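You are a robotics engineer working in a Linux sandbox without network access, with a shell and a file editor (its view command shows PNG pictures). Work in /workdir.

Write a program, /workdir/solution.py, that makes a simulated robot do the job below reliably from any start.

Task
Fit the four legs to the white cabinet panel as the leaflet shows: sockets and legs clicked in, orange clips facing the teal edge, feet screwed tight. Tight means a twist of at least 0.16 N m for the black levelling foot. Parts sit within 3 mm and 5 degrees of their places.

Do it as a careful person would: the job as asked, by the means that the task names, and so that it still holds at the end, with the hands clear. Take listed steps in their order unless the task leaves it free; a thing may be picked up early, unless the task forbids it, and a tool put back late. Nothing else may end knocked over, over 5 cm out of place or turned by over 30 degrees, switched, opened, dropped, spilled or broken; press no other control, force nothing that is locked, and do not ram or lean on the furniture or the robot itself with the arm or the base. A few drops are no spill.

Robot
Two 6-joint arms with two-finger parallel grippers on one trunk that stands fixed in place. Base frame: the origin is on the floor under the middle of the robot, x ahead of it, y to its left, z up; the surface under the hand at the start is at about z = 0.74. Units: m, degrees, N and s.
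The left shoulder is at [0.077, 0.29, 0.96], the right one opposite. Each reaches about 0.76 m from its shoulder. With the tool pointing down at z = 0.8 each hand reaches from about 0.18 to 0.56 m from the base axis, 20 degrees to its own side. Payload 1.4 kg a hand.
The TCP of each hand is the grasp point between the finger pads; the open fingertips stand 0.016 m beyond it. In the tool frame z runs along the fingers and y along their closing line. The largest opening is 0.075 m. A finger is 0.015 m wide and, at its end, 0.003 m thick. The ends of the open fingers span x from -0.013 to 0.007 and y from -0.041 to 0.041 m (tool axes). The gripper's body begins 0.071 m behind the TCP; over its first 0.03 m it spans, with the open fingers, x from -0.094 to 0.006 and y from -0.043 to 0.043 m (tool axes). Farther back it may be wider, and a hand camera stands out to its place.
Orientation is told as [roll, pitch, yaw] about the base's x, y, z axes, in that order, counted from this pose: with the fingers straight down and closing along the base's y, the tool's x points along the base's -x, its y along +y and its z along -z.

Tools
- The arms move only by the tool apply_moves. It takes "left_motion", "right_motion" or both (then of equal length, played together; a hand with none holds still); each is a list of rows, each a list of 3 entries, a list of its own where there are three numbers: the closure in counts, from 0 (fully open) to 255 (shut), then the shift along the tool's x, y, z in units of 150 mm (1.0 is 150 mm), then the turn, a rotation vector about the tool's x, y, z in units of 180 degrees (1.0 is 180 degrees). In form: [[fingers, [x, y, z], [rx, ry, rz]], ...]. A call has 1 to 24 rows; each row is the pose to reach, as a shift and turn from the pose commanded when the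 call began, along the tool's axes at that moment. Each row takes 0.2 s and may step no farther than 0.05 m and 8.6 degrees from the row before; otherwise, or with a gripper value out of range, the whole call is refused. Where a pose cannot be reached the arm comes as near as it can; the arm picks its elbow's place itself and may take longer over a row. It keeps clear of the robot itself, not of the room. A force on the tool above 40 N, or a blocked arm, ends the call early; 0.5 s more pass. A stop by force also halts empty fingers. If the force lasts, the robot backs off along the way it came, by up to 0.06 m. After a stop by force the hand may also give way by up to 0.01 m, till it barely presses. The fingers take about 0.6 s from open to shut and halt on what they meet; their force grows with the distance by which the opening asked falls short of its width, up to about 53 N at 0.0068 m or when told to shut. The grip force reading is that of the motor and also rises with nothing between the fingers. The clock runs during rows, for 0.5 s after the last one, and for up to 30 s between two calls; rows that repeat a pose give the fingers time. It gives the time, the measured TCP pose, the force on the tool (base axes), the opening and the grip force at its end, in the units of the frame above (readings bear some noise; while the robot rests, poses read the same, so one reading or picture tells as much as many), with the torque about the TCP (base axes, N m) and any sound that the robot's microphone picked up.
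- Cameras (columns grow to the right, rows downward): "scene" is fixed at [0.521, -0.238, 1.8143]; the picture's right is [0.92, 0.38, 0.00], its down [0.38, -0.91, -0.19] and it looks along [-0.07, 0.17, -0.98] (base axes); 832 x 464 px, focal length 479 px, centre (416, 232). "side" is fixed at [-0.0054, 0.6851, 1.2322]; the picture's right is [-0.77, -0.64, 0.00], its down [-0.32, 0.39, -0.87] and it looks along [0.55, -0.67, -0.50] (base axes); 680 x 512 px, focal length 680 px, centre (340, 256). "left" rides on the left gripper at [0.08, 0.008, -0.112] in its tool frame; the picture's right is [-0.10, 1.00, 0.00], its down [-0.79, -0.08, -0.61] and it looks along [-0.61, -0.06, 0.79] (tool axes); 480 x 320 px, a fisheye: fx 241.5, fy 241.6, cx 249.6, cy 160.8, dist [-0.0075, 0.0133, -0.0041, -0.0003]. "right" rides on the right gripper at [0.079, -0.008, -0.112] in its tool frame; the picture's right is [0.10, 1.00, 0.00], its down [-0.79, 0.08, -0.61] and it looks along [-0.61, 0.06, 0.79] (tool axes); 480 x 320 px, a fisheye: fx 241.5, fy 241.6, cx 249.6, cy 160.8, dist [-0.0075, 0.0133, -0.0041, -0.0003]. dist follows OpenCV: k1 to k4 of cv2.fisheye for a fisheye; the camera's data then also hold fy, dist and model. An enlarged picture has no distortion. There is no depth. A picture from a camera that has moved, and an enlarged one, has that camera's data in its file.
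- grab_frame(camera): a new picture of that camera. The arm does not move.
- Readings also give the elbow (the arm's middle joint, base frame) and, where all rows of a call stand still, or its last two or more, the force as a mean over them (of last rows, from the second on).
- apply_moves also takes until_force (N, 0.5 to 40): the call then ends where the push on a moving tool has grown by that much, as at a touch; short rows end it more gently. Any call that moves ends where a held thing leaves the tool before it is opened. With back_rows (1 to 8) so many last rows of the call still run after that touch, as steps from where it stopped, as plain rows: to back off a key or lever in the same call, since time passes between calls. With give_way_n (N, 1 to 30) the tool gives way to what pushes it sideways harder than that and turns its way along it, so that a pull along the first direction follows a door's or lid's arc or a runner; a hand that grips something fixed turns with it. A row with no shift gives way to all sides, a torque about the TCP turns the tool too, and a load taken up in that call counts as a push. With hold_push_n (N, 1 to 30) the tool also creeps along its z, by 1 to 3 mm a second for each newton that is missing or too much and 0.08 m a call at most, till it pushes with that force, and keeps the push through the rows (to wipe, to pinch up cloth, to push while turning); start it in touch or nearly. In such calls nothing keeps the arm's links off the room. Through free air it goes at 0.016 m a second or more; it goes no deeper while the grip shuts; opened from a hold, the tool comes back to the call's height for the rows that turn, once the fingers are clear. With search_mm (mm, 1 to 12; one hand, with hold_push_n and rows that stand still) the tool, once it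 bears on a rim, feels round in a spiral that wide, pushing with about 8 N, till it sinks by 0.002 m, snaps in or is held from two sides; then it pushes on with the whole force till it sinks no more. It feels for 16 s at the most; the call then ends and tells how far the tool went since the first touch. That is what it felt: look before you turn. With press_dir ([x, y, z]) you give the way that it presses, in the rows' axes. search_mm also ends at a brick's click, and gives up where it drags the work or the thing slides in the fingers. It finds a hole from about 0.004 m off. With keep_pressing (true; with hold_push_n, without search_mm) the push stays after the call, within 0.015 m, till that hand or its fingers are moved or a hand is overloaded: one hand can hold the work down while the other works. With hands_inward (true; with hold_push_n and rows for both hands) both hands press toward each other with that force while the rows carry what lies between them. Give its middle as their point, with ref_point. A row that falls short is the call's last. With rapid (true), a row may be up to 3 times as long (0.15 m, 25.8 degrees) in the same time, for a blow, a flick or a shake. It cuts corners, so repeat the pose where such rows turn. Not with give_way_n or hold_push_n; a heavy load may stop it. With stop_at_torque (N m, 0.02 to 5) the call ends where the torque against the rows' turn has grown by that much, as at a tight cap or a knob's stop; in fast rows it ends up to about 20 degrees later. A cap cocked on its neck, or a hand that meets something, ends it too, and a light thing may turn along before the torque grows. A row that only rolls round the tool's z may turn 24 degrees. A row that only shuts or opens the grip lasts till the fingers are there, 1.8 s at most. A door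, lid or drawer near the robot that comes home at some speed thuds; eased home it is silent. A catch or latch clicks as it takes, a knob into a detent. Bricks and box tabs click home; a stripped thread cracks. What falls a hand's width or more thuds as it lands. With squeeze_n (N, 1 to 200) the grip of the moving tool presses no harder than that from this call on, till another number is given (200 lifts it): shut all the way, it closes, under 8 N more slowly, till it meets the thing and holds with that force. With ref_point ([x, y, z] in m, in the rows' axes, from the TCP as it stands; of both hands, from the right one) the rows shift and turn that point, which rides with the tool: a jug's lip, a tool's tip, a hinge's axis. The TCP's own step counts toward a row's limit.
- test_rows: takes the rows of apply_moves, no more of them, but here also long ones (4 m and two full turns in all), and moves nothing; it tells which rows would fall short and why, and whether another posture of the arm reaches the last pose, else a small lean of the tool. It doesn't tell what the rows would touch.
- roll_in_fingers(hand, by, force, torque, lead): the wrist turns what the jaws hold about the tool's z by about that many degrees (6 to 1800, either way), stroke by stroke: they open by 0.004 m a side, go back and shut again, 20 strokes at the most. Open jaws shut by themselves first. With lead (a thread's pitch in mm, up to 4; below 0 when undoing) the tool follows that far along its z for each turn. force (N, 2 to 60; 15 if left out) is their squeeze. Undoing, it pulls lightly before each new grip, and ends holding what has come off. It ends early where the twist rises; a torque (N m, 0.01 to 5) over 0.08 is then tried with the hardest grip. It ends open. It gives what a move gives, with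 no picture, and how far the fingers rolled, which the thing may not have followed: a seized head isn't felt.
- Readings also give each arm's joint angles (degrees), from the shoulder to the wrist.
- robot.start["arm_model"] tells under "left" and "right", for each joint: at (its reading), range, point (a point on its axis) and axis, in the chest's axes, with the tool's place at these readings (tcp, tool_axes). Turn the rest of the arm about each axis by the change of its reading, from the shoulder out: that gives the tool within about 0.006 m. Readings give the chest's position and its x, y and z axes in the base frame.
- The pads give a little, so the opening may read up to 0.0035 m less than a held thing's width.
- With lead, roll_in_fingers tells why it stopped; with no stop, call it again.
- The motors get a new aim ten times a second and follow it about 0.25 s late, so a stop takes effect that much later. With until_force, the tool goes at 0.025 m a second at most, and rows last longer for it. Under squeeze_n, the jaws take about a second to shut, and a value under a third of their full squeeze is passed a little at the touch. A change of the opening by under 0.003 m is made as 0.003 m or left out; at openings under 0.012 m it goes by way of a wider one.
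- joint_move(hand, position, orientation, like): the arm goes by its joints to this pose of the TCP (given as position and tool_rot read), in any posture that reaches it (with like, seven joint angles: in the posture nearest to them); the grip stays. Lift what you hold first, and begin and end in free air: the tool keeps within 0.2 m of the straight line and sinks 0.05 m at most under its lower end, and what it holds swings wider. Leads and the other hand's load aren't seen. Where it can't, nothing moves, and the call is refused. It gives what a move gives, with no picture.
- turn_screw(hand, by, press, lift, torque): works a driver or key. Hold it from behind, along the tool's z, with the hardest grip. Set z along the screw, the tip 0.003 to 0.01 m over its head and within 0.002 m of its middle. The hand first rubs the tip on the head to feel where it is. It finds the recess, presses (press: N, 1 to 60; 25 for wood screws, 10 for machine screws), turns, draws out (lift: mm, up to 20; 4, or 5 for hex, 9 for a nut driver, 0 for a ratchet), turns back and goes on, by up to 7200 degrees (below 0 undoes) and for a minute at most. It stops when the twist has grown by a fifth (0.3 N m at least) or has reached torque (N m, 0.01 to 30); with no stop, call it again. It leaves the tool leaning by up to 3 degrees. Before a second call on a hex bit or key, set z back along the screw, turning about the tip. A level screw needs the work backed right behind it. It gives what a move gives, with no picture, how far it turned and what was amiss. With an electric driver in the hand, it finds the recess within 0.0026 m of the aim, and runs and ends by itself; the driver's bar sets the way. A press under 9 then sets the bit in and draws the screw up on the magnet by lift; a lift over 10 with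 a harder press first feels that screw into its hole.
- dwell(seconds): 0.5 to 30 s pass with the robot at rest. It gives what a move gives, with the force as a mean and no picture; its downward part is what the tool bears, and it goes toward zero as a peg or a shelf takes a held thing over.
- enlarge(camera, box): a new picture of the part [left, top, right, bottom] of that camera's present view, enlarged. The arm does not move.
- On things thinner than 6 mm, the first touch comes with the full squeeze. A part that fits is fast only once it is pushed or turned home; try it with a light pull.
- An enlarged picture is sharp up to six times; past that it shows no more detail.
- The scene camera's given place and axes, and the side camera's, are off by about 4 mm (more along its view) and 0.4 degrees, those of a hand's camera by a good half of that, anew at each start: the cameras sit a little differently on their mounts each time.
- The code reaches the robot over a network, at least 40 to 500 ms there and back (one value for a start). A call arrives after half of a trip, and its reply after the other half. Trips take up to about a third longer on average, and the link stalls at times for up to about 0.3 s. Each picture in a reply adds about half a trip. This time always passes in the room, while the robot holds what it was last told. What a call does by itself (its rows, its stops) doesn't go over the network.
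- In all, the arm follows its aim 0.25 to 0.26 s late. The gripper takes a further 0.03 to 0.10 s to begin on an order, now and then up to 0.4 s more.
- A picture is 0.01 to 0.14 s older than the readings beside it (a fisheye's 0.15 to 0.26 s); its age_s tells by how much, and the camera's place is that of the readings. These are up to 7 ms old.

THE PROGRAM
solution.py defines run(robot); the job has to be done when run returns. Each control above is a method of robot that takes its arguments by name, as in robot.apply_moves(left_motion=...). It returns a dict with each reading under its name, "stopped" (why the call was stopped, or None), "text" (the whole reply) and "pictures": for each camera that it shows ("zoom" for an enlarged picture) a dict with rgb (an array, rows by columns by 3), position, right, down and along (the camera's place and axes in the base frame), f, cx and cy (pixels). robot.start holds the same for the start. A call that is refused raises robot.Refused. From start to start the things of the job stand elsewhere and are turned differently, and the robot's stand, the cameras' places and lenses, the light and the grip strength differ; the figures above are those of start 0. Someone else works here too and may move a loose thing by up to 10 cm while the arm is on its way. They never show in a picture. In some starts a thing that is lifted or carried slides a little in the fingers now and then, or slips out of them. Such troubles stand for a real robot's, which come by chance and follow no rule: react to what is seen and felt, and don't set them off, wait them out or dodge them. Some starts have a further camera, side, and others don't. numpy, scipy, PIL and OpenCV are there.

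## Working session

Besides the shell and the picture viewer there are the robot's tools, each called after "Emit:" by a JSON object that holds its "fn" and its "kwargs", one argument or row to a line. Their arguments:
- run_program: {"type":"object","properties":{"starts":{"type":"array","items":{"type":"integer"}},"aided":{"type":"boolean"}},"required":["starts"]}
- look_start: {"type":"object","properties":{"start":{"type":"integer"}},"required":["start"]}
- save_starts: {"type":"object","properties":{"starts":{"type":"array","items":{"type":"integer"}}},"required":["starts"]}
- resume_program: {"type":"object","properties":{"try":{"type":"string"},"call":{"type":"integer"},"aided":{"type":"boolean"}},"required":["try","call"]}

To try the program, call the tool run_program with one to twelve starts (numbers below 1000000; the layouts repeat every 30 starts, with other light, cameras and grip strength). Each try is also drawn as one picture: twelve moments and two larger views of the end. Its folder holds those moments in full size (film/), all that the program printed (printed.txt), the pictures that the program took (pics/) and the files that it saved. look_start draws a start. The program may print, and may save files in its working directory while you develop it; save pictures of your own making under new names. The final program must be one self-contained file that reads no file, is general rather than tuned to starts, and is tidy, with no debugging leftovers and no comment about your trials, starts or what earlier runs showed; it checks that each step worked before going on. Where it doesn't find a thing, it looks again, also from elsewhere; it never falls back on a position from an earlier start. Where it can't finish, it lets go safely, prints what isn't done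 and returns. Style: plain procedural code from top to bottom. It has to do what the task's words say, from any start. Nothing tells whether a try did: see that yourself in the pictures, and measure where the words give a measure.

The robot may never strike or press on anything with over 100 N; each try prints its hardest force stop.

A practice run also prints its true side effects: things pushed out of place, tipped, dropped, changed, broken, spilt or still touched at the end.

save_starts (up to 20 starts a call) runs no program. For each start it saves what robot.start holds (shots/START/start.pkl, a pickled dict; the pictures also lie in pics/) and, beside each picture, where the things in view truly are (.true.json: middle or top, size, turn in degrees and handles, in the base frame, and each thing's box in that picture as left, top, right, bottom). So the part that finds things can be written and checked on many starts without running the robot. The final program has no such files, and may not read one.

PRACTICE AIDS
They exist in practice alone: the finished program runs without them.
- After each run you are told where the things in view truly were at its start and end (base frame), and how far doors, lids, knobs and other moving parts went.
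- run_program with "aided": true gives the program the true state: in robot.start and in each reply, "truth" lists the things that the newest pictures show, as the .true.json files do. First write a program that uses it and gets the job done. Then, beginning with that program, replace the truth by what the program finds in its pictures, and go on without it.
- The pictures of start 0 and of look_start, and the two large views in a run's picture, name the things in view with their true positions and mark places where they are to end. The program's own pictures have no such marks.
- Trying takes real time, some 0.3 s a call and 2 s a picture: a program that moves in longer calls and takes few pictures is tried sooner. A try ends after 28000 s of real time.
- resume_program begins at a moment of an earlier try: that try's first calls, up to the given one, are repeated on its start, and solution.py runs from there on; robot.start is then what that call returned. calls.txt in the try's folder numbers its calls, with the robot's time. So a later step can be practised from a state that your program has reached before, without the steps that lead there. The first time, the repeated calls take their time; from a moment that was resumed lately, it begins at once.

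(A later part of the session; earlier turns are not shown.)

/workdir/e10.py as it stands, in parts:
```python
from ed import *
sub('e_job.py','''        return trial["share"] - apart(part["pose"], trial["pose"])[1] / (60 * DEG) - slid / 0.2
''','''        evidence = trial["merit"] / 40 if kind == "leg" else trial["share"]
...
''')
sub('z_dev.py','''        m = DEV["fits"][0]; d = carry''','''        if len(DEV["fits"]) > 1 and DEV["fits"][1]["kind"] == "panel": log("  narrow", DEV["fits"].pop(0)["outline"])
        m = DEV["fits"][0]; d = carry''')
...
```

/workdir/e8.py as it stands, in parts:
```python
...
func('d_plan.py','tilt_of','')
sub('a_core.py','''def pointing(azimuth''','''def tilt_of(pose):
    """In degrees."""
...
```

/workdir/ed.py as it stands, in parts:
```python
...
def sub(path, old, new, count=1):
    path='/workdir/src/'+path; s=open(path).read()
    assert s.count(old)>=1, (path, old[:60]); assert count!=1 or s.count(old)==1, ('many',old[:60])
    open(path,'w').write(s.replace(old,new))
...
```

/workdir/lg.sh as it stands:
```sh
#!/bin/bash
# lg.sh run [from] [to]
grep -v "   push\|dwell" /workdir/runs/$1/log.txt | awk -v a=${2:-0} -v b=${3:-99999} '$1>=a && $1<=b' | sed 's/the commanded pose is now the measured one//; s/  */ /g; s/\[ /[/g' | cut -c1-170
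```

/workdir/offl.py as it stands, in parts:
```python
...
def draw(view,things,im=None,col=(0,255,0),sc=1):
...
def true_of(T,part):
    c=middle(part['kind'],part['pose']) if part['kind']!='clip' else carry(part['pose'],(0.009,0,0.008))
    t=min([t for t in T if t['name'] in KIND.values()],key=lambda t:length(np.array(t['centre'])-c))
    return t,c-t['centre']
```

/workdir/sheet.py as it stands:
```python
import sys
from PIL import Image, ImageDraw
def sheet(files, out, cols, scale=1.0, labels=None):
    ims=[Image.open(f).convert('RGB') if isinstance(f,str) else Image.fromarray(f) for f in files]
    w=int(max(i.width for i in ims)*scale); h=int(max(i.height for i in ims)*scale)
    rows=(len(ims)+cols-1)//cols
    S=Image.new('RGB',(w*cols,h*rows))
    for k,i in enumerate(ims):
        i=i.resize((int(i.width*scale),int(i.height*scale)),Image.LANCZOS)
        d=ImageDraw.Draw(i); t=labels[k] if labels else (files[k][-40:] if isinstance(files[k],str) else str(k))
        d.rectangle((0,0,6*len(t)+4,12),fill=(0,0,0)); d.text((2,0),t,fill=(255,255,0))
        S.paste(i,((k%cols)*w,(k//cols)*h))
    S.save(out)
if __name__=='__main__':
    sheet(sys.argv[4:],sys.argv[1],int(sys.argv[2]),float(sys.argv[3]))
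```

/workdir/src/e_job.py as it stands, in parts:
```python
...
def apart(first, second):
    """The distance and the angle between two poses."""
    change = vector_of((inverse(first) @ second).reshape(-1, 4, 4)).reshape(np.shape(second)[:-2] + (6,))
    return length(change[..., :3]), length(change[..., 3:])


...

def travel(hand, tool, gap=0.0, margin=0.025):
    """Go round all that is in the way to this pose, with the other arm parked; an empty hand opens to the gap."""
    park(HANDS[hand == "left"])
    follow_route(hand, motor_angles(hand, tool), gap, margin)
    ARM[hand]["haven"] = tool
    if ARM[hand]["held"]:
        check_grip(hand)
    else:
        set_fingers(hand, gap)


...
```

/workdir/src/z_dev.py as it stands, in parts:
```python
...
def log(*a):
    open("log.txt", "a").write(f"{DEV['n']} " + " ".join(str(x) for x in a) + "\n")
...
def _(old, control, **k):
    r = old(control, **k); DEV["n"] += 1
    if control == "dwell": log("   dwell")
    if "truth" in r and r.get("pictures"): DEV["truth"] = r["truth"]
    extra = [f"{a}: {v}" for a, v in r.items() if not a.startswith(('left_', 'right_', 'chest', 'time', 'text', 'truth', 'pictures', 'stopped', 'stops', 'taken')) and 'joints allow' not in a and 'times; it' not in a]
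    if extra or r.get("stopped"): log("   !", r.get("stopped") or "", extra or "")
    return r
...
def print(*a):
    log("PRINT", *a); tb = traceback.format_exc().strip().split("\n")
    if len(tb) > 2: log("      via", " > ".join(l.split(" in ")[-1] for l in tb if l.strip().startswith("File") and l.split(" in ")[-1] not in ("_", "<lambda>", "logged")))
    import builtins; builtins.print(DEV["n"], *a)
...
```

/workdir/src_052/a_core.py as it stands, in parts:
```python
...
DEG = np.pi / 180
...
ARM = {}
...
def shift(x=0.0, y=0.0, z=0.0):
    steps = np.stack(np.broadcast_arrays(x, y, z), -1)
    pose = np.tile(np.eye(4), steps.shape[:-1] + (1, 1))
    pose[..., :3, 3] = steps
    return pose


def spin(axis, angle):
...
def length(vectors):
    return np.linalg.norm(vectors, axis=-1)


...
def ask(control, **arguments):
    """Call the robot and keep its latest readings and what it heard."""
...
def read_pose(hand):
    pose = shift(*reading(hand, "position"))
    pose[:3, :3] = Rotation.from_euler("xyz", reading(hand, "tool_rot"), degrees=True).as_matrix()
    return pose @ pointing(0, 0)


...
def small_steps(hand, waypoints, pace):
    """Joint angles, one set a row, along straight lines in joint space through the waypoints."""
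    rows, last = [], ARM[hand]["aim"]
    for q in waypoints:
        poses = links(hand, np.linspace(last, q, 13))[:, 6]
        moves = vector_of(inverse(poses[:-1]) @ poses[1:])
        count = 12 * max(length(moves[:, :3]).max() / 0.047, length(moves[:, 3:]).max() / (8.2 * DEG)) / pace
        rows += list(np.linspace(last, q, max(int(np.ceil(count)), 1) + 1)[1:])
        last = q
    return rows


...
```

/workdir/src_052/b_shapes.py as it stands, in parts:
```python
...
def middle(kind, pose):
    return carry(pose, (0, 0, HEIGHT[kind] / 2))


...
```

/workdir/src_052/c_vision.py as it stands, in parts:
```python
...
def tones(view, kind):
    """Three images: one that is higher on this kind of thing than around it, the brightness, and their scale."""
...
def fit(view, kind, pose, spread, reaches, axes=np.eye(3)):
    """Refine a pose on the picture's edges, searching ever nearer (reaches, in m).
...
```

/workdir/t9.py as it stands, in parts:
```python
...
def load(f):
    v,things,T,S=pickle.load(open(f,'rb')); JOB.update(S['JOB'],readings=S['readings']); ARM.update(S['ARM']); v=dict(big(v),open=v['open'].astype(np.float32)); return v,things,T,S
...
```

Emit:
{"fn": "run_program", "kwargs": {
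  "starts": [203],
  "aided": true
}}

```text
start 203: the program ran to its end; ended at 156 s after 95 calls; force stops 0; side effects: none; picture: runs/054_start203/film.png
truly, at the start (base frame, m): white cabinet panel middle [0.541, 0.08, 0.749], turned -87.0 degrees; orange plinth clip middle [0.35, 0.389, 0.748], turned -41.0 degrees; orange plinth clip middle [0.668, -0.229, 0.748], turned -6.0 degrees; black leg socket middle [0.331, 0.124, 0.76], turned -2.0 degrees; grey cabinet leg middle [0.316, 0.204, 0.756], turned -71.0 degrees; black levelling foot middle [0.348, 0.297, 0.757], turned 117.0 degrees; black leg socket middle [0.752, -0.178, 0.76], turned -65.0 degrees; grey cabinet leg middle [0.327, 0.048, 0.756], turned 57.0 degrees; black levelling foot middle [0.482, -0.298, 0.757], turned 81.0 degrees; black leg socket middle [0.641, 0.4, 0.76], turned 112.0 degrees; grey cabinet leg middle [0.548, 0.434, 0.756], turned 63.0 degrees; black levelling foot middle [0.457, 0.395, 0.757], turned -127.0 degrees; black leg socket middle [0.462, -0.215, 0.76], turned -52.0 degrees; grey cabinet leg middle [0.343, -0.088, 0.756], turned 130.0 degrees; black levelling foot middle [0.364, -0.274, 0.757], turned -171.0 degrees; socket rack middle [0.489, -0.161, 0.748], turned -94.0 degrees
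truly, at the end (base frame, m): white cabinet panel middle [0.541, 0.08, 0.749], turned -87.0 degrees; orange plinth clip middle [0.35, 0.389, 0.748], turned -41.0 degrees; orange plinth clip middle [0.668, -0.229, 0.748], turned -6.0 degrees; black leg socket middle [0.331, 0.124, 0.76], turned -2.0 degrees; grey cabinet leg middle [0.316, 0.204, 0.756], turned -71.0 degrees; black levelling foot middle [0.348, 0.297, 0.757], turned 117.0 degrees; black leg socket middle [0.752, -0.178, 0.76], turned -65.0 degrees; grey cabinet leg middle [0.327, 0.048, 0.756], turned 57.0 degrees; black levelling foot middle [0.482, -0.298, 0.757], turned 81.0 degrees; black leg socket middle [0.641, 0.4, 0.76], turned 112.0 degrees; grey cabinet leg middle [0.548, 0.434, 0.756], turned 63.0 degrees; black levelling foot middle [0.457, 0.395, 0.757], turned -127.0 degrees; black leg socket middle [0.462, -0.215, 0.76], turned -52.0 degrees; grey cabinet leg middle [0.343, -0.088, 0.756], turned 130.0 degrees; black levelling foot middle [0.364, -0.274, 0.757], turned -171.0 degrees; socket rack middle [0.535, 0.287, 0.748], turned -90.0 degrees
```

```bash
cd /workdir && grep -v "dwell" runs/054_start203/log.txt | sed 's/  */ /g' | tail -42
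```

```text
7 survey ccffffllllssss panel [541.2 83.9] -177.3 off [-2.8 3.8 0. ]
7 STEP () t 14
30 calibrate left [2.2 1.2 1. 1.1 2.1 1.8 1.4 6.2 0.8 4.2]
53 calibrate right [1.1 0.7 0.7 0.7 1. 0.3 1.1 0.3 1. 1.1]
60 survey ccffffllllssss panel [541.2 83.9] -177.3 off [-2.8 3.8 0. ]
61 moved rows 12 in 12.5 lag [ 0.3 0.4 -0.5 0. -0.2 0. ]
62 wait 13.7 0.1 mm 0.00 deg [ 0.3 0.4 -0.4 0. -0.2 0. ]
63 wait 14.8 0.0 mm 0.00 deg [ 0.3 0.4 -0.4 0. -0.2 0. ]
64 wait 16.0 0.0 mm 0.00 deg [ 0.3 0.4 -0.4 0. -0.2 0. ]
65 wait 17.2 0.0 mm 0.00 deg [ 0.3 0.4 -0.4 0. -0.2 0. ]
66 moved rows 8 in 2.7 lag [ 0.1 -0.6 1.9 -1.6 0.2 0.2]
67 wait 3.8 2.6 mm 0.43 deg [ 0.1 -0.5 1.2 -1.5 0.2 0.2]
68 wait 5.0 0.1 mm 0.00 deg [ 0.1 -0.4 1. -1.4 0.2 0.2]
69 wait 6.1 0.1 mm 0.10 deg [ 0.1 -0.4 0.9 -1.3 0.2 0.3]
70 wait 7.3 0.1 mm 0.00 deg [ 0.1 -0.3 0.9 -1.3 0.2 0.3]
71 moved rows 6 in 2.3 lag [-0.1 -0.5 -2.1 1.9 0.2 -0.3]
72 wait 3.5 4.4 mm 0.47 deg [-0.2 -0.5 -1.2 1.5 0.1 -0.3]
73 wait 4.6 0.2 mm 0.00 deg [-0.2 -0.5 -1.2 1.5 0.1 -0.3]
74 wait 5.8 0.2 mm 0.00 deg [-0.2 -0.5 -1.1 1.4 0.1 -0.3]
75 wait 6.9 0.2 mm 0.10 deg [-0.1 -0.5 -1.1 1.5 0.2 -0.2]
76 moved rows 5 in 2.1 lag [ 0.2 0.5 -1. 1. 0.3 0.4]
77 wait 3.3 0.1 mm 0.00 deg [ 0.1 0.5 -1. 1. 0.3 0.4]
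78 wait 4.4 0.0 mm 0.00 deg [ 0.1 0.5 -1. 1. 0.3 0.4]
79 wait 5.6 0.1 mm 0.00 deg [ 0.1 0.5 -1. 1. 0.3 0.3]
80 wait 6.8 0.0 mm 0.00 deg [ 0.1 0.5 -1. 1. 0.3 0.3]
81 moved rows 10 in 3.1 lag [ 0.2 -0.4 -0. 0.3 -0.4 -0.3]
82 wait 4.2 0.0 mm 0.10 deg [ 0.2 -0.3 -0.1 0.5 -0.3 -0.3]
83 wait 5.4 0.0 mm 0.00 deg [ 0.2 -0.3 -0.1 0.5 -0.3 -0.3]
84 wait 6.6 0.1 mm 0.00 deg [ 0.2 -0.3 -0.1 0.4 -0.3 -0.3]
85 wait 7.7 0.0 mm 0.00 deg [ 0.2 -0.3 -0.1 0.4 -0.3 -0.3]
86 moved rows 8 in 2.8 lag [-0.2 -0.5 0.5 -0.5 0.2 0.2]
87 wait 4.0 3.5 mm 0.47 deg [-0.1 -0.4 1. -0.7 0.2 0.2]
88 wait 5.1 0.1 mm 0.00 deg [-0.1 -0.3 0.8 -0.6 0.2 0.2]
89 wait 6.3 0.1 mm 0.00 deg [-0.1 -0.3 0.8 -0.6 0.2 0.2]
90 wait 7.4 0.0 mm 0.10 deg [-0.1 -0.5 1.2 -0.9 0.2 0.1]
91 moved rows 6 in 2.3 lag [ 0. -0.1 -2.1 1.7 0.3 0.3]
92 wait 3.5 3.0 mm 0.34 deg [ 0. -0.2 -1.5 1.4 0.3 0.2]
93 wait 4.6 0.2 mm 0.00 deg [ 0. -0.2 -1.4 1.4 0.3 0.2]
94 wait 5.8 0.1 mm 0.00 deg [ 0. -0.2 -1.4 1.4 0.3 0.2]
95 wait 7.0 0.2 mm 0.10 deg [ 0.1 -0.2 -1.4 1.4 0.4 0.2]
95 END t 101
```

```bash
cd /workdir && python - <<'EOF'
from ed import *
sub('a_core.py','''        count = 12 * max(length(moves[:, :3]).max() / 0.047, length(moves[:, 3:]).max() / (8.2 * DEG)) / pace
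        rows += list(np.linspace(last, q, max(int(np.ceil(count)), 1) + 1)[1:])
''','''        count = max(12 * length(moves[:, :3]).max() / 0.047, 12 * length(moves[:, 3:]).max() / (8.2 * DEG),
                    np.abs(q - last)[:3].max() / (6.5 * DEG))
        rows += list(np.linspace(last, q, max(int(np.ceil(count / pace)), 1) + 1)[1:])
''')
sub('e_job.py','''def travel(hand, tool, gap=0.0, margin=0.025):''','''def come_to_rest(hand):
    for _ in range(5):
        before = read_pose(hand)
        ask("dwell", seconds=0.5)
        if apart(before, read_pose(hand))[0] < 0.001:
            return


def travel(hand, tool, gap=0.0, margin=0.025):''')
sub('e_job.py','''    ARM[hand]["haven"] = tool
    if ARM[hand]["held"]:
''','''    ARM[hand]["haven"] = tool
    come_to_rest(hand)
    if ARM[hand]["held"]:
''')
sub('z_dev.py','''    if control == "dwell": log("   dwell")
''','''    if control == "dwell" and k["seconds"] > 0.6: log("   dwell")
''')
EOF
sed -n '243,264p' runs/052_start217/calls.txt | tr '\n' ';'; ls runs/052_start217/film | head -20; python sheet.py /tmp/a.png 3 1 runs/052_start217/z_0247_at.jpg runs/051_start187/z_02[01]*_at.jpg; ./lg.sh 051_start187 190 230
```

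```text
243 419.6 s enlarge;244 430.5 s apply_moves;245 436.0 s apply_moves;246 436.8 s apply_moves;247 437.1 s enlarge;248 440.3 s apply_moves;249 441.9 s apply_moves;250 443.6 s apply_moves;251 445.2 s apply_moves;252 446.9 s apply_moves;253 448.6 s apply_moves;254 450.4 s apply_moves;255 452.1 s apply_moves;256 453.8 s apply_moves;257 455.4 s apply_moves;258 457.1 s apply_moves;259 458.7 s apply_moves;260 460.4 s apply_moves;261 462.0 s apply_moves;262 462.9 s apply_moves;263 468.5 s apply_moves;264 469.6 s apply_moves;00_0s.png
01_80s.png
02_170s.png
03_305s.png
04_528s.png
05_698s.png
06_838s.png
07_1121s.png
08_1475s.png
09_1697s.png
10_1967s.png
11_2102s.png
200 survey ccffffllll panel [356.9 -30.1] 179.7 off [2.9 0.9 0. ]
200 STEP ('leg', 0) t 11
200 plan left 11.4 [180.8 97.1 755.8] tilt 90 stage [395.4 15.4]
204 look_at share 0.94 found 155 moved [-2.9 -0.5 2.6] 1deg err[-3. 0.7 2.4] tilt 91/90
206 look_at share 0.92 found 124 moved [0. -0.7 -0.5] 2deg err[-3. 0. 1.9] tilt 92/90
211 steer 5 [-1. 1.3 2.9] 0.5deg lag [-0.3 1.4 0.6 -1.9 0.1 0.9]
215 steer 4 [-1. -1.2 0.5] 0.5deg lag [0.4 -0.4 0.3 -0.3 -1.7 -0.2]
216 shut 0.0304 tilt 45
217 steer 1 [3. 0.9 -2.1] 0.6deg lag [0.1 -0.6 -0.2 0.7 -0.2 0.2]
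218 steer 1 [-0.4 -0.1 -0.4] 0.3deg lag [0.2 -0.4 -0.6 1. -0.1 0.2]
220 in_hand share 1.00 found 90 moved [2. 0.7 0.5] [-0. -2.9 0.1] err[-0.6 -0.4 0.9] tilt 87/86
221 steer 1 [-0.5 -0.3 -0.9] 0.2deg lag [-0.1 0.3 -0.4 -0.2 -0.6 -0.3]
222 steer 1 [0.1 1.7 2.6] 0.4deg lag [0.1 0.8 0.2 -0.7 -0.3 0.1]
224 steer 1 [-0.9 1.6 -2.4] 0.8deg lag [-0.1 -0.8 0.1 -0.3 0.2 -0. ]
224 plan left 1.0 [360. -20. 774.] tilt 90 
227 look_at share 0.48 found 143 moved [6.3 -1.2 0.6] 2deg err[0.4 2.9 0.6] tilt 90/90
227 PRINT Setback: the leg is not where it was.
227 via persist > fit_part > pick > approach > look_at
```

View /tmp/a.png

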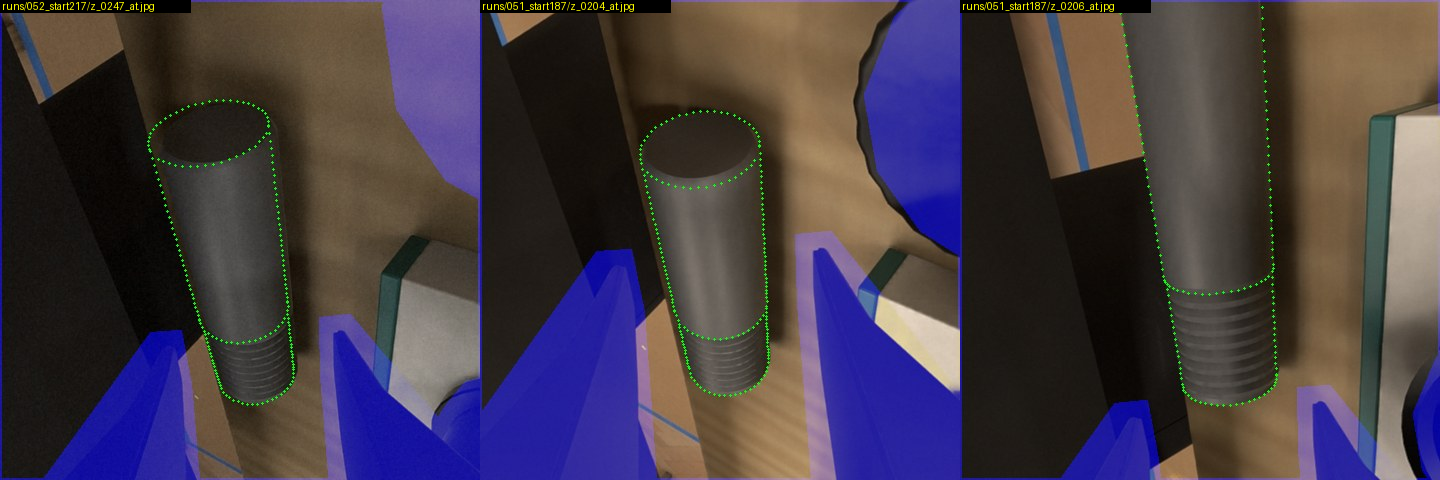

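View /workdir/runs/052_start217/film.png

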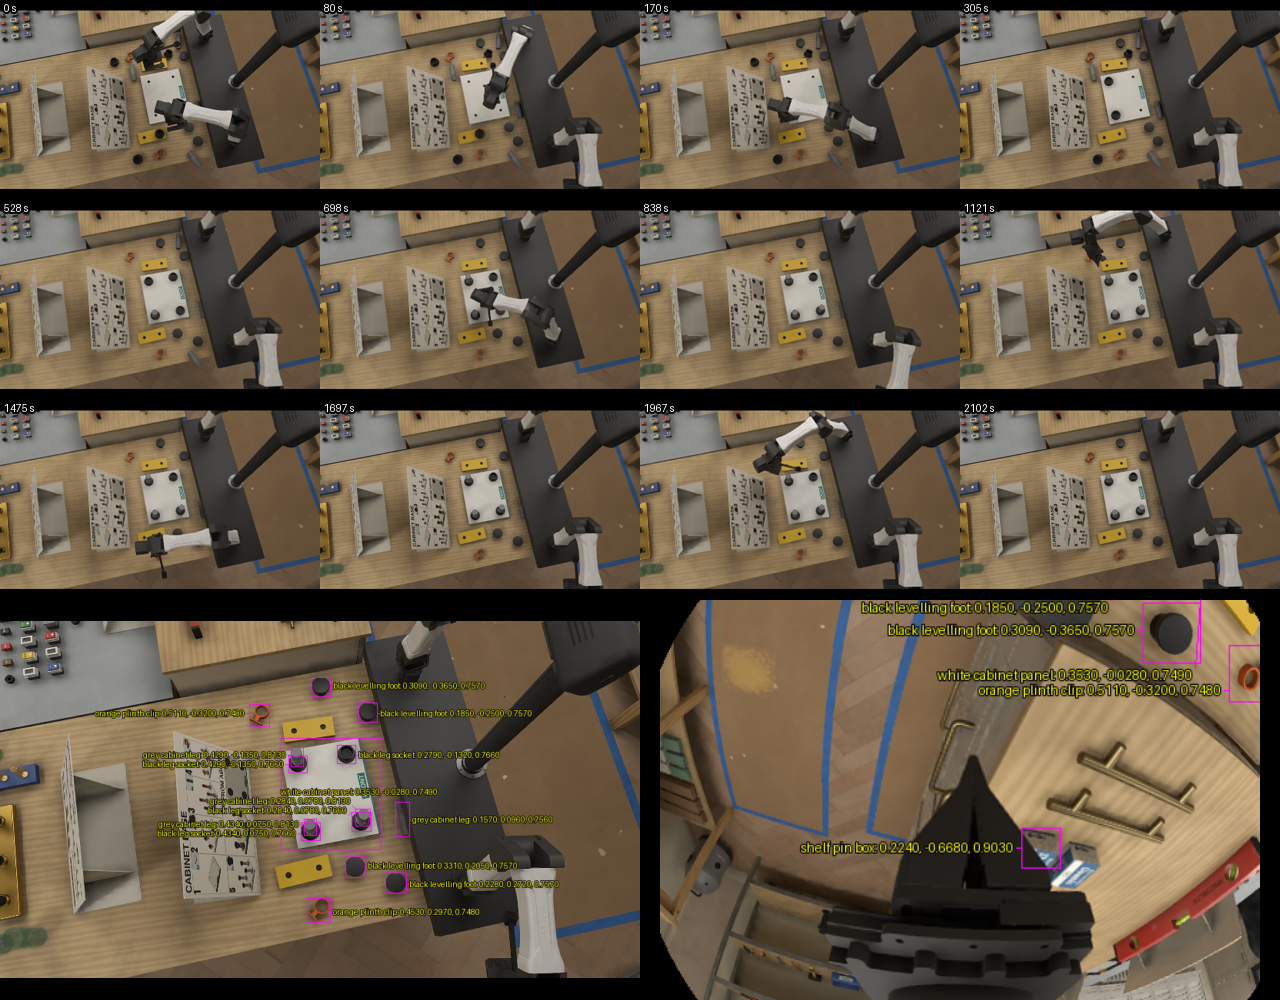

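```bash
cd /workdir && cat > t53.py <<'EOF'
exec(open('/workdir/t9.py').read().split("if __name__")[0])
from PIL import Image
v,things,T,S=load(sys.argv[1]); p=things[0]; kind=p['kind']; ims=[]
g=lambda v: dict(v,rgb=np.clip(v['rgb']*2.2,0,255))
res=[]
for plain in (True,False):
  for dx in (-0.004,0,0.002,0.004,0.006):
    for a in (-3,0,3):
        c=middle(kind,p['pose']); pose=shift(*c)@shift(dx)@spin('z',a*DEG)@shift(*-c)@p['pose']
        r=fit(dict(v,plain=plain),kind,pose,(0.005, 0.005, 0.0015, 0.06, 0.06, 0.2),(0.002,0.002,0.001,0.001)); res.append((r['merit'],plain,r))
res.sort(key=lambda x:-x[0])
for m,plain,r in res[:12]: print(plain,f"{m:.0f} {r['share']:.2f}",(true_of(T,r)[1]-S['off'])*1000, np.arctan2(*r['pose'][1::-1,2])/DEG)
print(p['merit'],p['share'],(true_of(T,p)[1]-S['off'])*1000,np.arctan2(*p['pose'][1::-1,2])/DEG,true_of(T,p)[0])
best=[next(r for m,pl,r in res if pl==k) for k in (True,False)]
tone=tones(v,kind); t=np.clip(128+tone[0]/tone[2]*150,0,255).astype(np.uint8)
sheet([draw(g(v),[p]),draw(g(v),[best[0]]),draw(g(v),[best[1]]),np.dstack([t]*3)],'/tmp/a.png',4,1)
EOF
python t53.py runs/052_start217/z_0247_at.pkl
```

```text
False 60 0.87 [-3.6  0.4  2.6] -91.11221845299248
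False 46 0.80 [-2.3  2.4  5. ] -91.48054746513739
False 45 0.79 [-2.4  2.5  5. ] -91.46414895037314
False 43 0.78 [-2.3  2.6  5.1] -91.48382909564174
True 39 0.75 [-4.   1.2  3.6] -90.23199736968142
False 31 0.70 [-2.5  2.7  5.7] -91.79742261345751
False 31 0.70 [-3.9  1.9  4.5] -89.94477415549734
False 30 0.68 [-4.   1.9  4.5] -89.84572210021786
True 30 0.68 [-4.1  1.8  4.4] -89.80927119481326
True 29 0.67 [-4.   1.8  4.4] -89.83459820735442
True 27 0.67 [-3.2  2.1  5.1] -91.23538455282736
True 26 0.68 [-3.6  2.   4.8] -90.57321670143422
22.27680758237839 0.6431108090528257 [-5.2  1.2  3.4] -89.5136820065739 {'name': 'grey cabinet leg', 'centre': [0.178, 0.095, 0.756], 'size': [0.032, 0.032, 0.1], 'yaw': -166.0, 'tilt': 90, 'foot_top_z': [0.74, 0.772]}
```

View /tmp/a.png

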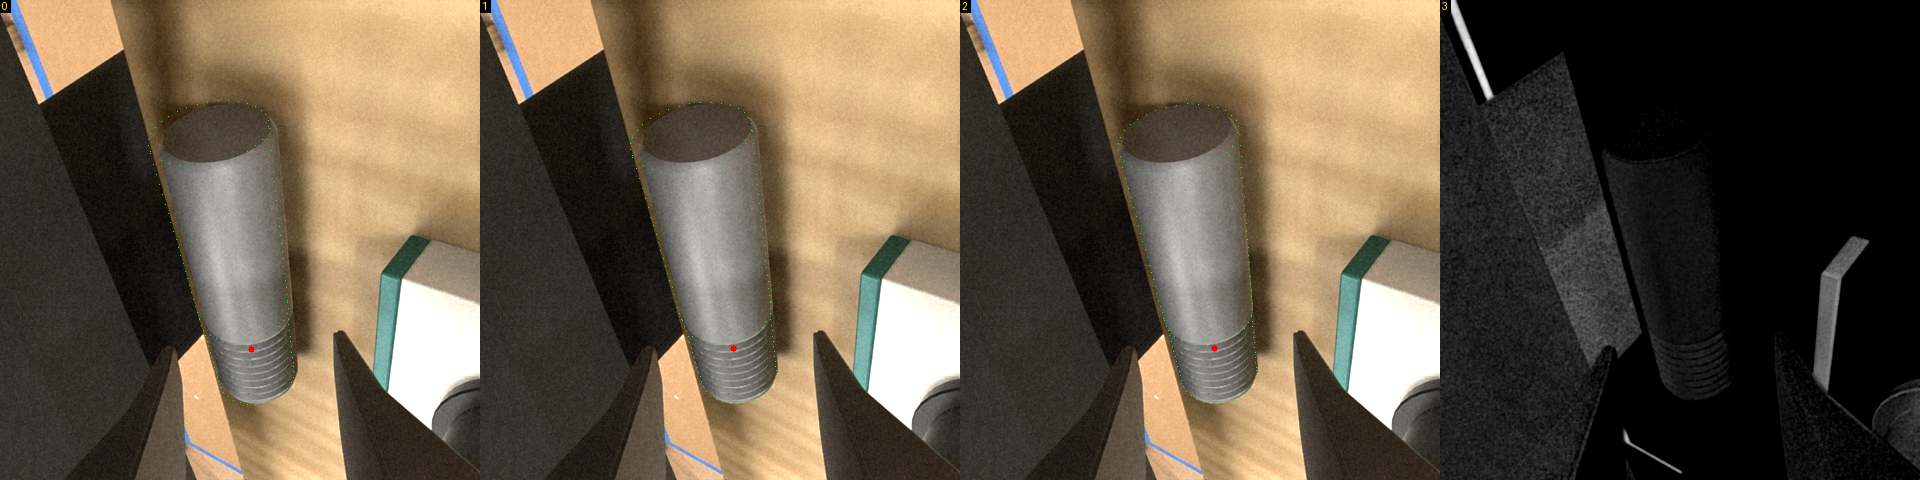

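```bash
cd /workdir && ./lg.sh 052_start204 315 400 | grep -v "STEP"; ls runs/052_start204/z_03[3-9]*.jpg
```

```text
317 in_hand share 0.60 found 57 moved [-2.6 -2.6 -9.8] [-0.2 -2.8 -0.6] err[-49.8 40.1 -32.9] tilt 4/93
333 narrow 1
333 at_hole share 1.00 found 73 moved [-3.5 2. -0.4] [-0.1 0.3 -0.1] | socket 1.00 13 top [-0.1 -0.1 -0. ] tilt 0.1
337 enters True [-5.3 -3.4 -30.1] tilt 71
338 sinks True [-1.1 -1.1 0.2]
340 ! ['heard: thud']
344 at_hole share 1.00 found 119 moved [0.4 -0.4 1.1] [-0.3 0.4 -0.3] | leg 0.22 153 top [0.3 0.1 4. ] tilt 0.3
344 PRINT Setback: the leg does not stand in its place.
344 via persist > fit_part > click_leg > look_at_hole > see_fitted
353 survey ccffffll panel [530.4 80.5] -175.1 off [-7.6 4.3 0. ]
355 at_hole share 1.00 found 81 moved [0.5 -0.7 0.2] [-0.2 0. -0.2] | leg 0.26 154 top [1.1 -0.5 -2.6] tilt 0.4
355 PRINT Setback: the leg does not stand in its place.
355 via persist > fit_part > click_leg > look_at_hole > see_fitted
364 survey ccffffll panel [530.4 80.5] -175.1 off [-7.6 4.3 0. ]
364 plan right 12.3 [486.1 -91.6 755.7] tilt 92 drag [-9.9 -1.1] tool tilt 14
367 look_at share 0.92 found 117 moved [-1.6 1.7 1.3] 4deg err[-0.8 -0.2 1. ] tilt 88/90
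387 survey ccffffll panel [530.4 80.5] -175.1 off [-7.6 4.3 0. ]
387 plan left 4.2 [431.2 -95.2 755.8] tilt 91 
391 look_at share 0.52 found 120 moved [3.5 2. -1.2] 3deg err[4.3 0.5 -1.4] tilt 90/90
391 PRINT Setback: the leg is not where it was.
391 via persist > fit_part > pick > approach > look_at
runs/052_start204/z_0333_hole.jpg
runs/052_start204/z_0344_hole.jpg
runs/052_start204/z_0353_survey.jpg
runs/052_start204/z_0355_hole.jpg
runs/052_start204/z_0364_survey.jpg
runs/052_start204/z_0367_at.jpg
runs/052_start204/z_0387_survey.jpg
runs/052_start204/z_0391_at.jpg
```

```bash
cd /workdir && ./lg.sh 052_start204 285 340 | grep -v "STEP"; ls runs/052_start204/z_03[0-3]*.jpg; python sheet.py /tmp/a.png 4 0.9 $(ls runs/052_start204/z_03[0-4]*.jpg | grep -v survey)
```

```text
294 survey ccffffll panel [530.4 80.5] -175.1 off [-7.6 4.2 0. ]
294 plan right 1.1 [394.3 -240.8 754.6] tilt 89 
297 look_at share 0.85 found 146 moved [0.8 -0.1 1.5] 0deg err[0.6 -2.1 0. ] tilt 90/90
304 shut 0.0312 tilt 22
307 in_hand share 0.99 found 61 moved [-1.2 0.7 0.7] [0.2 -0.2 0.4] err[1.8 -2.1 -0.1] tilt 90/90
317 in_hand share 0.60 found 57 moved [-2.6 -2.6 -9.8] [-0.2 -2.8 -0.6] err[-49.8 40.1 -32.9] tilt 4/93
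333 narrow 1
333 at_hole share 1.00 found 73 moved [-3.5 2. -0.4] [-0.1 0.3 -0.1] | socket 1.00 13 top [-0.1 -0.1 -0. ] tilt 0.1
337 enters True [-5.3 -3.4 -30.1] tilt 71
338 sinks True [-1.1 -1.1 0.2]
340 ! ['heard: thud']
runs/052_start204/z_0307_hand.jpg
runs/052_start204/z_0317_hand.jpg
runs/052_start204/z_0333_hole.jpg
```

View /tmp/a.png

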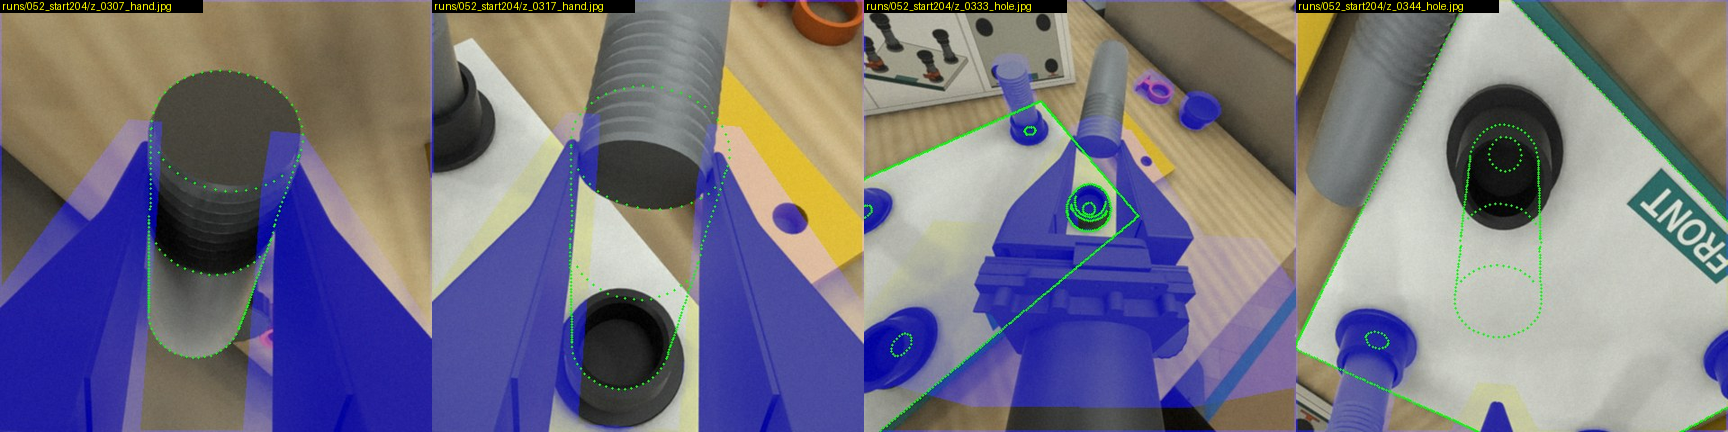

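```bash
cd /workdir && awk '$1>=304 && $1<=340' runs/052_start204/log.txt | cut -c1-200; sed -n '304,340p' runs/052_start204/calls.txt | tr '\n' ';'; ls runs/052_start204/pics | awk -F_ '$1>=305 && $1<=335' | grep png | tr '\n' ' '; for d in runs/052_*; do echo $d $(grep -c dwell $d/log.txt); done
```

```text
304   shut 0.0312 tilt 22
307   in_hand share 0.99 found 61 moved [-1.2  0.7  0.7] [ 0.2 -0.2  0.4] err[ 1.8 -2.1 -0.1] tilt 90/90
311    dwell
313    dwell
315    dwell
317    dwell
317   in_hand share 0.60 found 57 moved [-2.6 -2.6 -9.8] [-0.2 -2.8 -0.6] err[-49.8  40.1 -32.9] tilt 4/93
319    dwell
321    dwell
323    dwell
325    dwell
327    dwell
329    dwell
331    dwell
333    dwell
333   narrow 1
333   at_hole share 1.00 found 73 moved [-3.5  2.  -0.4] [-0.1  0.3 -0.1] | socket 1.00 13 top [-0.1 -0.1 -0. ] tilt 0.1
336    push 5 [ 0.3  0.5 -0.3]
337   enters True [ -5.3  -3.4 -30.1] tilt 71
338   sinks True [-1.1 -1.1  0.2]
340    !  ['heard: thud']
304 516.1 s apply_moves;305 517.8 s apply_moves;306 519.4 s apply_moves;307 519.5 s enlarge;308 525.6 s apply_moves;309 528.6 s apply_moves;310 528.7 s enlarge;311 530.4 s dwell;312 530.6 s enlarge;313 532.2 s dwell;314 532.3 s enlarge;315 534.0 s dwell;316 534.1 s enlarge;317 535.7 s dwell;318 536.4 s enlarge;319 538.1 s dwell;320 538.2 s enlarge;321 540.0 s dwell;322 540.0 s enlarge;323 541.7 s dwell;324 541.8 s enlarge;325 543.4 s dwell;326 543.5 s enlarge;327 545.2 s dwell;328 545.3 s enlarge;329 547.0 s dwell;330 547.1 s enlarge;331 548.7 s dwell;332 548.8 s enlarge;333 550.6 s dwell;334 552.2 s apply_moves;335 553.8 s apply_moves;336 555.4 s apply_moves;337 556.9 s apply_moves;338 558.5 s apply_moves;339 559.5 s apply_moves;340 561.1 s apply_moves;313_zoom.png 324_scene.png 325_zoom.png 326_zoom.png 327_zoom.png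 328_zoom.png 329_zoom.png 330_zoom.png 333_zoom.png runs/052_start202 0
runs/052_start203 1
runs/052_start204 17
runs/052_start207 0
runs/052_start208 0
runs/052_start209 12
runs/052_start217 37
runs/052_start220 0
```

```bash
cd /workdir && for d in runs/052_start204 runs/052_start209 runs/052_start217; do echo $d; grep dwell $d/log.txt | awk '{printf $1" "}'; echo; done; for d in runs/04[13]_* runs/037_*; do echo $d $(grep dwell $d/log.txt | awk '{printf $1" "}'); done; python - <<'EOF'
import json,glob,numpy as np
for f in sorted(glob.glob('/workdir/runs/052_start204/pics/3[0-5]*_zoom.json')):
    j=json.load(open(f)); print(f[-13:],{k:(np.round(v,4).tolist() if not isinstance(v,str) else v) for k,v in j.items() if k in('position','along','age_s','f','time')})
print(j.keys())
EOF
```

```text
runs/052_start204
311 313 315 317 319 321 323 325 327 329 331 333 978 1227 1229 1231 1233 
runs/052_start209
39 41 43 45 860 862 864 866 868 870 872 874 
runs/052_start217
42 44 46 48 51 53 55 57 68 70 72 74 346 565 567 569 571 612 614 616 618 639 641 643 645 816 818 820 822 872 874 876 878 923 925 927 929 
runs/041_start111
runs/041_start128
runs/041_start130
runs/041_start131
runs/041_start132
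runs/041_start157
runs/043_start133
runs/043_start135
runs/043_start136
runs/043_start138 336
runs/043_start139
runs/043_start140 789 791 793 795
runs/043_start160
runs/043_start187
runs/037_start125 26
runs/037_start127 42 44 46 48 55
runs/037_start74
runs/037_start77
runs/037_start81
runs/037_start85
runs/037_start86
runs/037_start98
300_zoom.json {'position': [0.5833, 0.1185, 1.0084], 'along': [0.1856, 0.4553, -0.8707], 'f': 558.5, 'age_s': 0.208}
301_zoom.json {'position': [0.5833, 0.1185, 1.0084], 'along': [0.1856, 0.4554, -0.8707], 'f': 226.7, 'age_s': 0.221}
313_zoom.json {'position': [0.557, 0.3231, 0.9355], 'along': [0.3507, -0.9349, -0.0548], 'f': 394.7, 'age_s': 0.224}
325_zoom.json {'position': [0.3055, 0.2715, 1.8505], 'along': [0.0866, -0.206, -0.9747], 'f': 1111.3, 'age_s': 0.117}
326_zoom.json {'position': [0.3055, 0.2715, 1.8505], 'along': [0.0866, -0.206, -0.9747], 'f': 1111.3, 'age_s': 0.086}
327_zoom.json {'position': [0.3055, 0.2715, 1.8505], 'along': [0.0866, -0.206, -0.9747], 'f': 1107.9, 'age_s': 0.123}
328_zoom.json {'position': [0.3055, 0.2715, 1.8505], 'along': [0.0866, -0.206, -0.9747], 'f': 1107.9, 'age_s': 0.083}
329_zoom.json {'position': [0.3055, 0.2715, 1.8505], 'along': [0.0866, -0.206, -0.9747], 'f': 1111.3, 'age_s': 0.099}
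330_zoom.json {'position': [0.3055, 0.2715, 1.8505], 'along': [0.0866, -0.206, -0.9747], 'f': 1111.3, 'age_s': 0.126}
333_zoom.json {'position': [0.2519, -0.1677, 0.8782], 'along': [0.815, -0.3463, -0.4646], 'f': 662.2, 'age_s': 0.218}
344_zoom.json {'position': [0.2581, -0.1688, 0.883], 'along': [0.8173, -0.3427, -0.4631], 'f': 679.3, 'age_s': 0.224}
347_zoom.json {'position': [0.4026, 0.0272, 1.0209], 'along': [0.3819, -0.3086, -0.8711], 'f': 683.9, 'age_s': 0.218}
349_zoom.json {'position': [0.4026, 0.0272, 1.0209], 'along': [0.3819, -0.3087, -0.8711], 'f': 683.9, 'age_s': 0.229}
351_zoom.json {'position': [0.4025, 0.0273, 1.0208], 'along': [0.3819, -0.3088, -0.8711], 'f': 683.9, 'age_s': 0.233}
353_zoom.json {'position': [0.4025, 0.0273, 1.0208], 'along': [0.3819, -0.3089, -0.8711], 'f': 683.9, 'age_s': 0.234}
355_zoom.json {'position': [0.4025, 0.0273, 1.0207], 'along': [0.3818, -0.309, -0.871], 'f': 563.1, 'age_s': 0.241}
357_zoom.json {'position': [0.4025, 0.0273, 1.0207], 'along': [0.3818, -0.3091, -0.871], 'f': 563.1, 'age_s': 0.242}
359_zoom.json {'position': [0.4024, 0.0273, 1.0207], 'along': [0.3818, -0.3092, -0.871], 'f': 563.1, 'age_s': 0.242}
dict_keys(['position', 'right', 'down', 'along', 'f', 'cx', 'cy', 'age_s'])
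```

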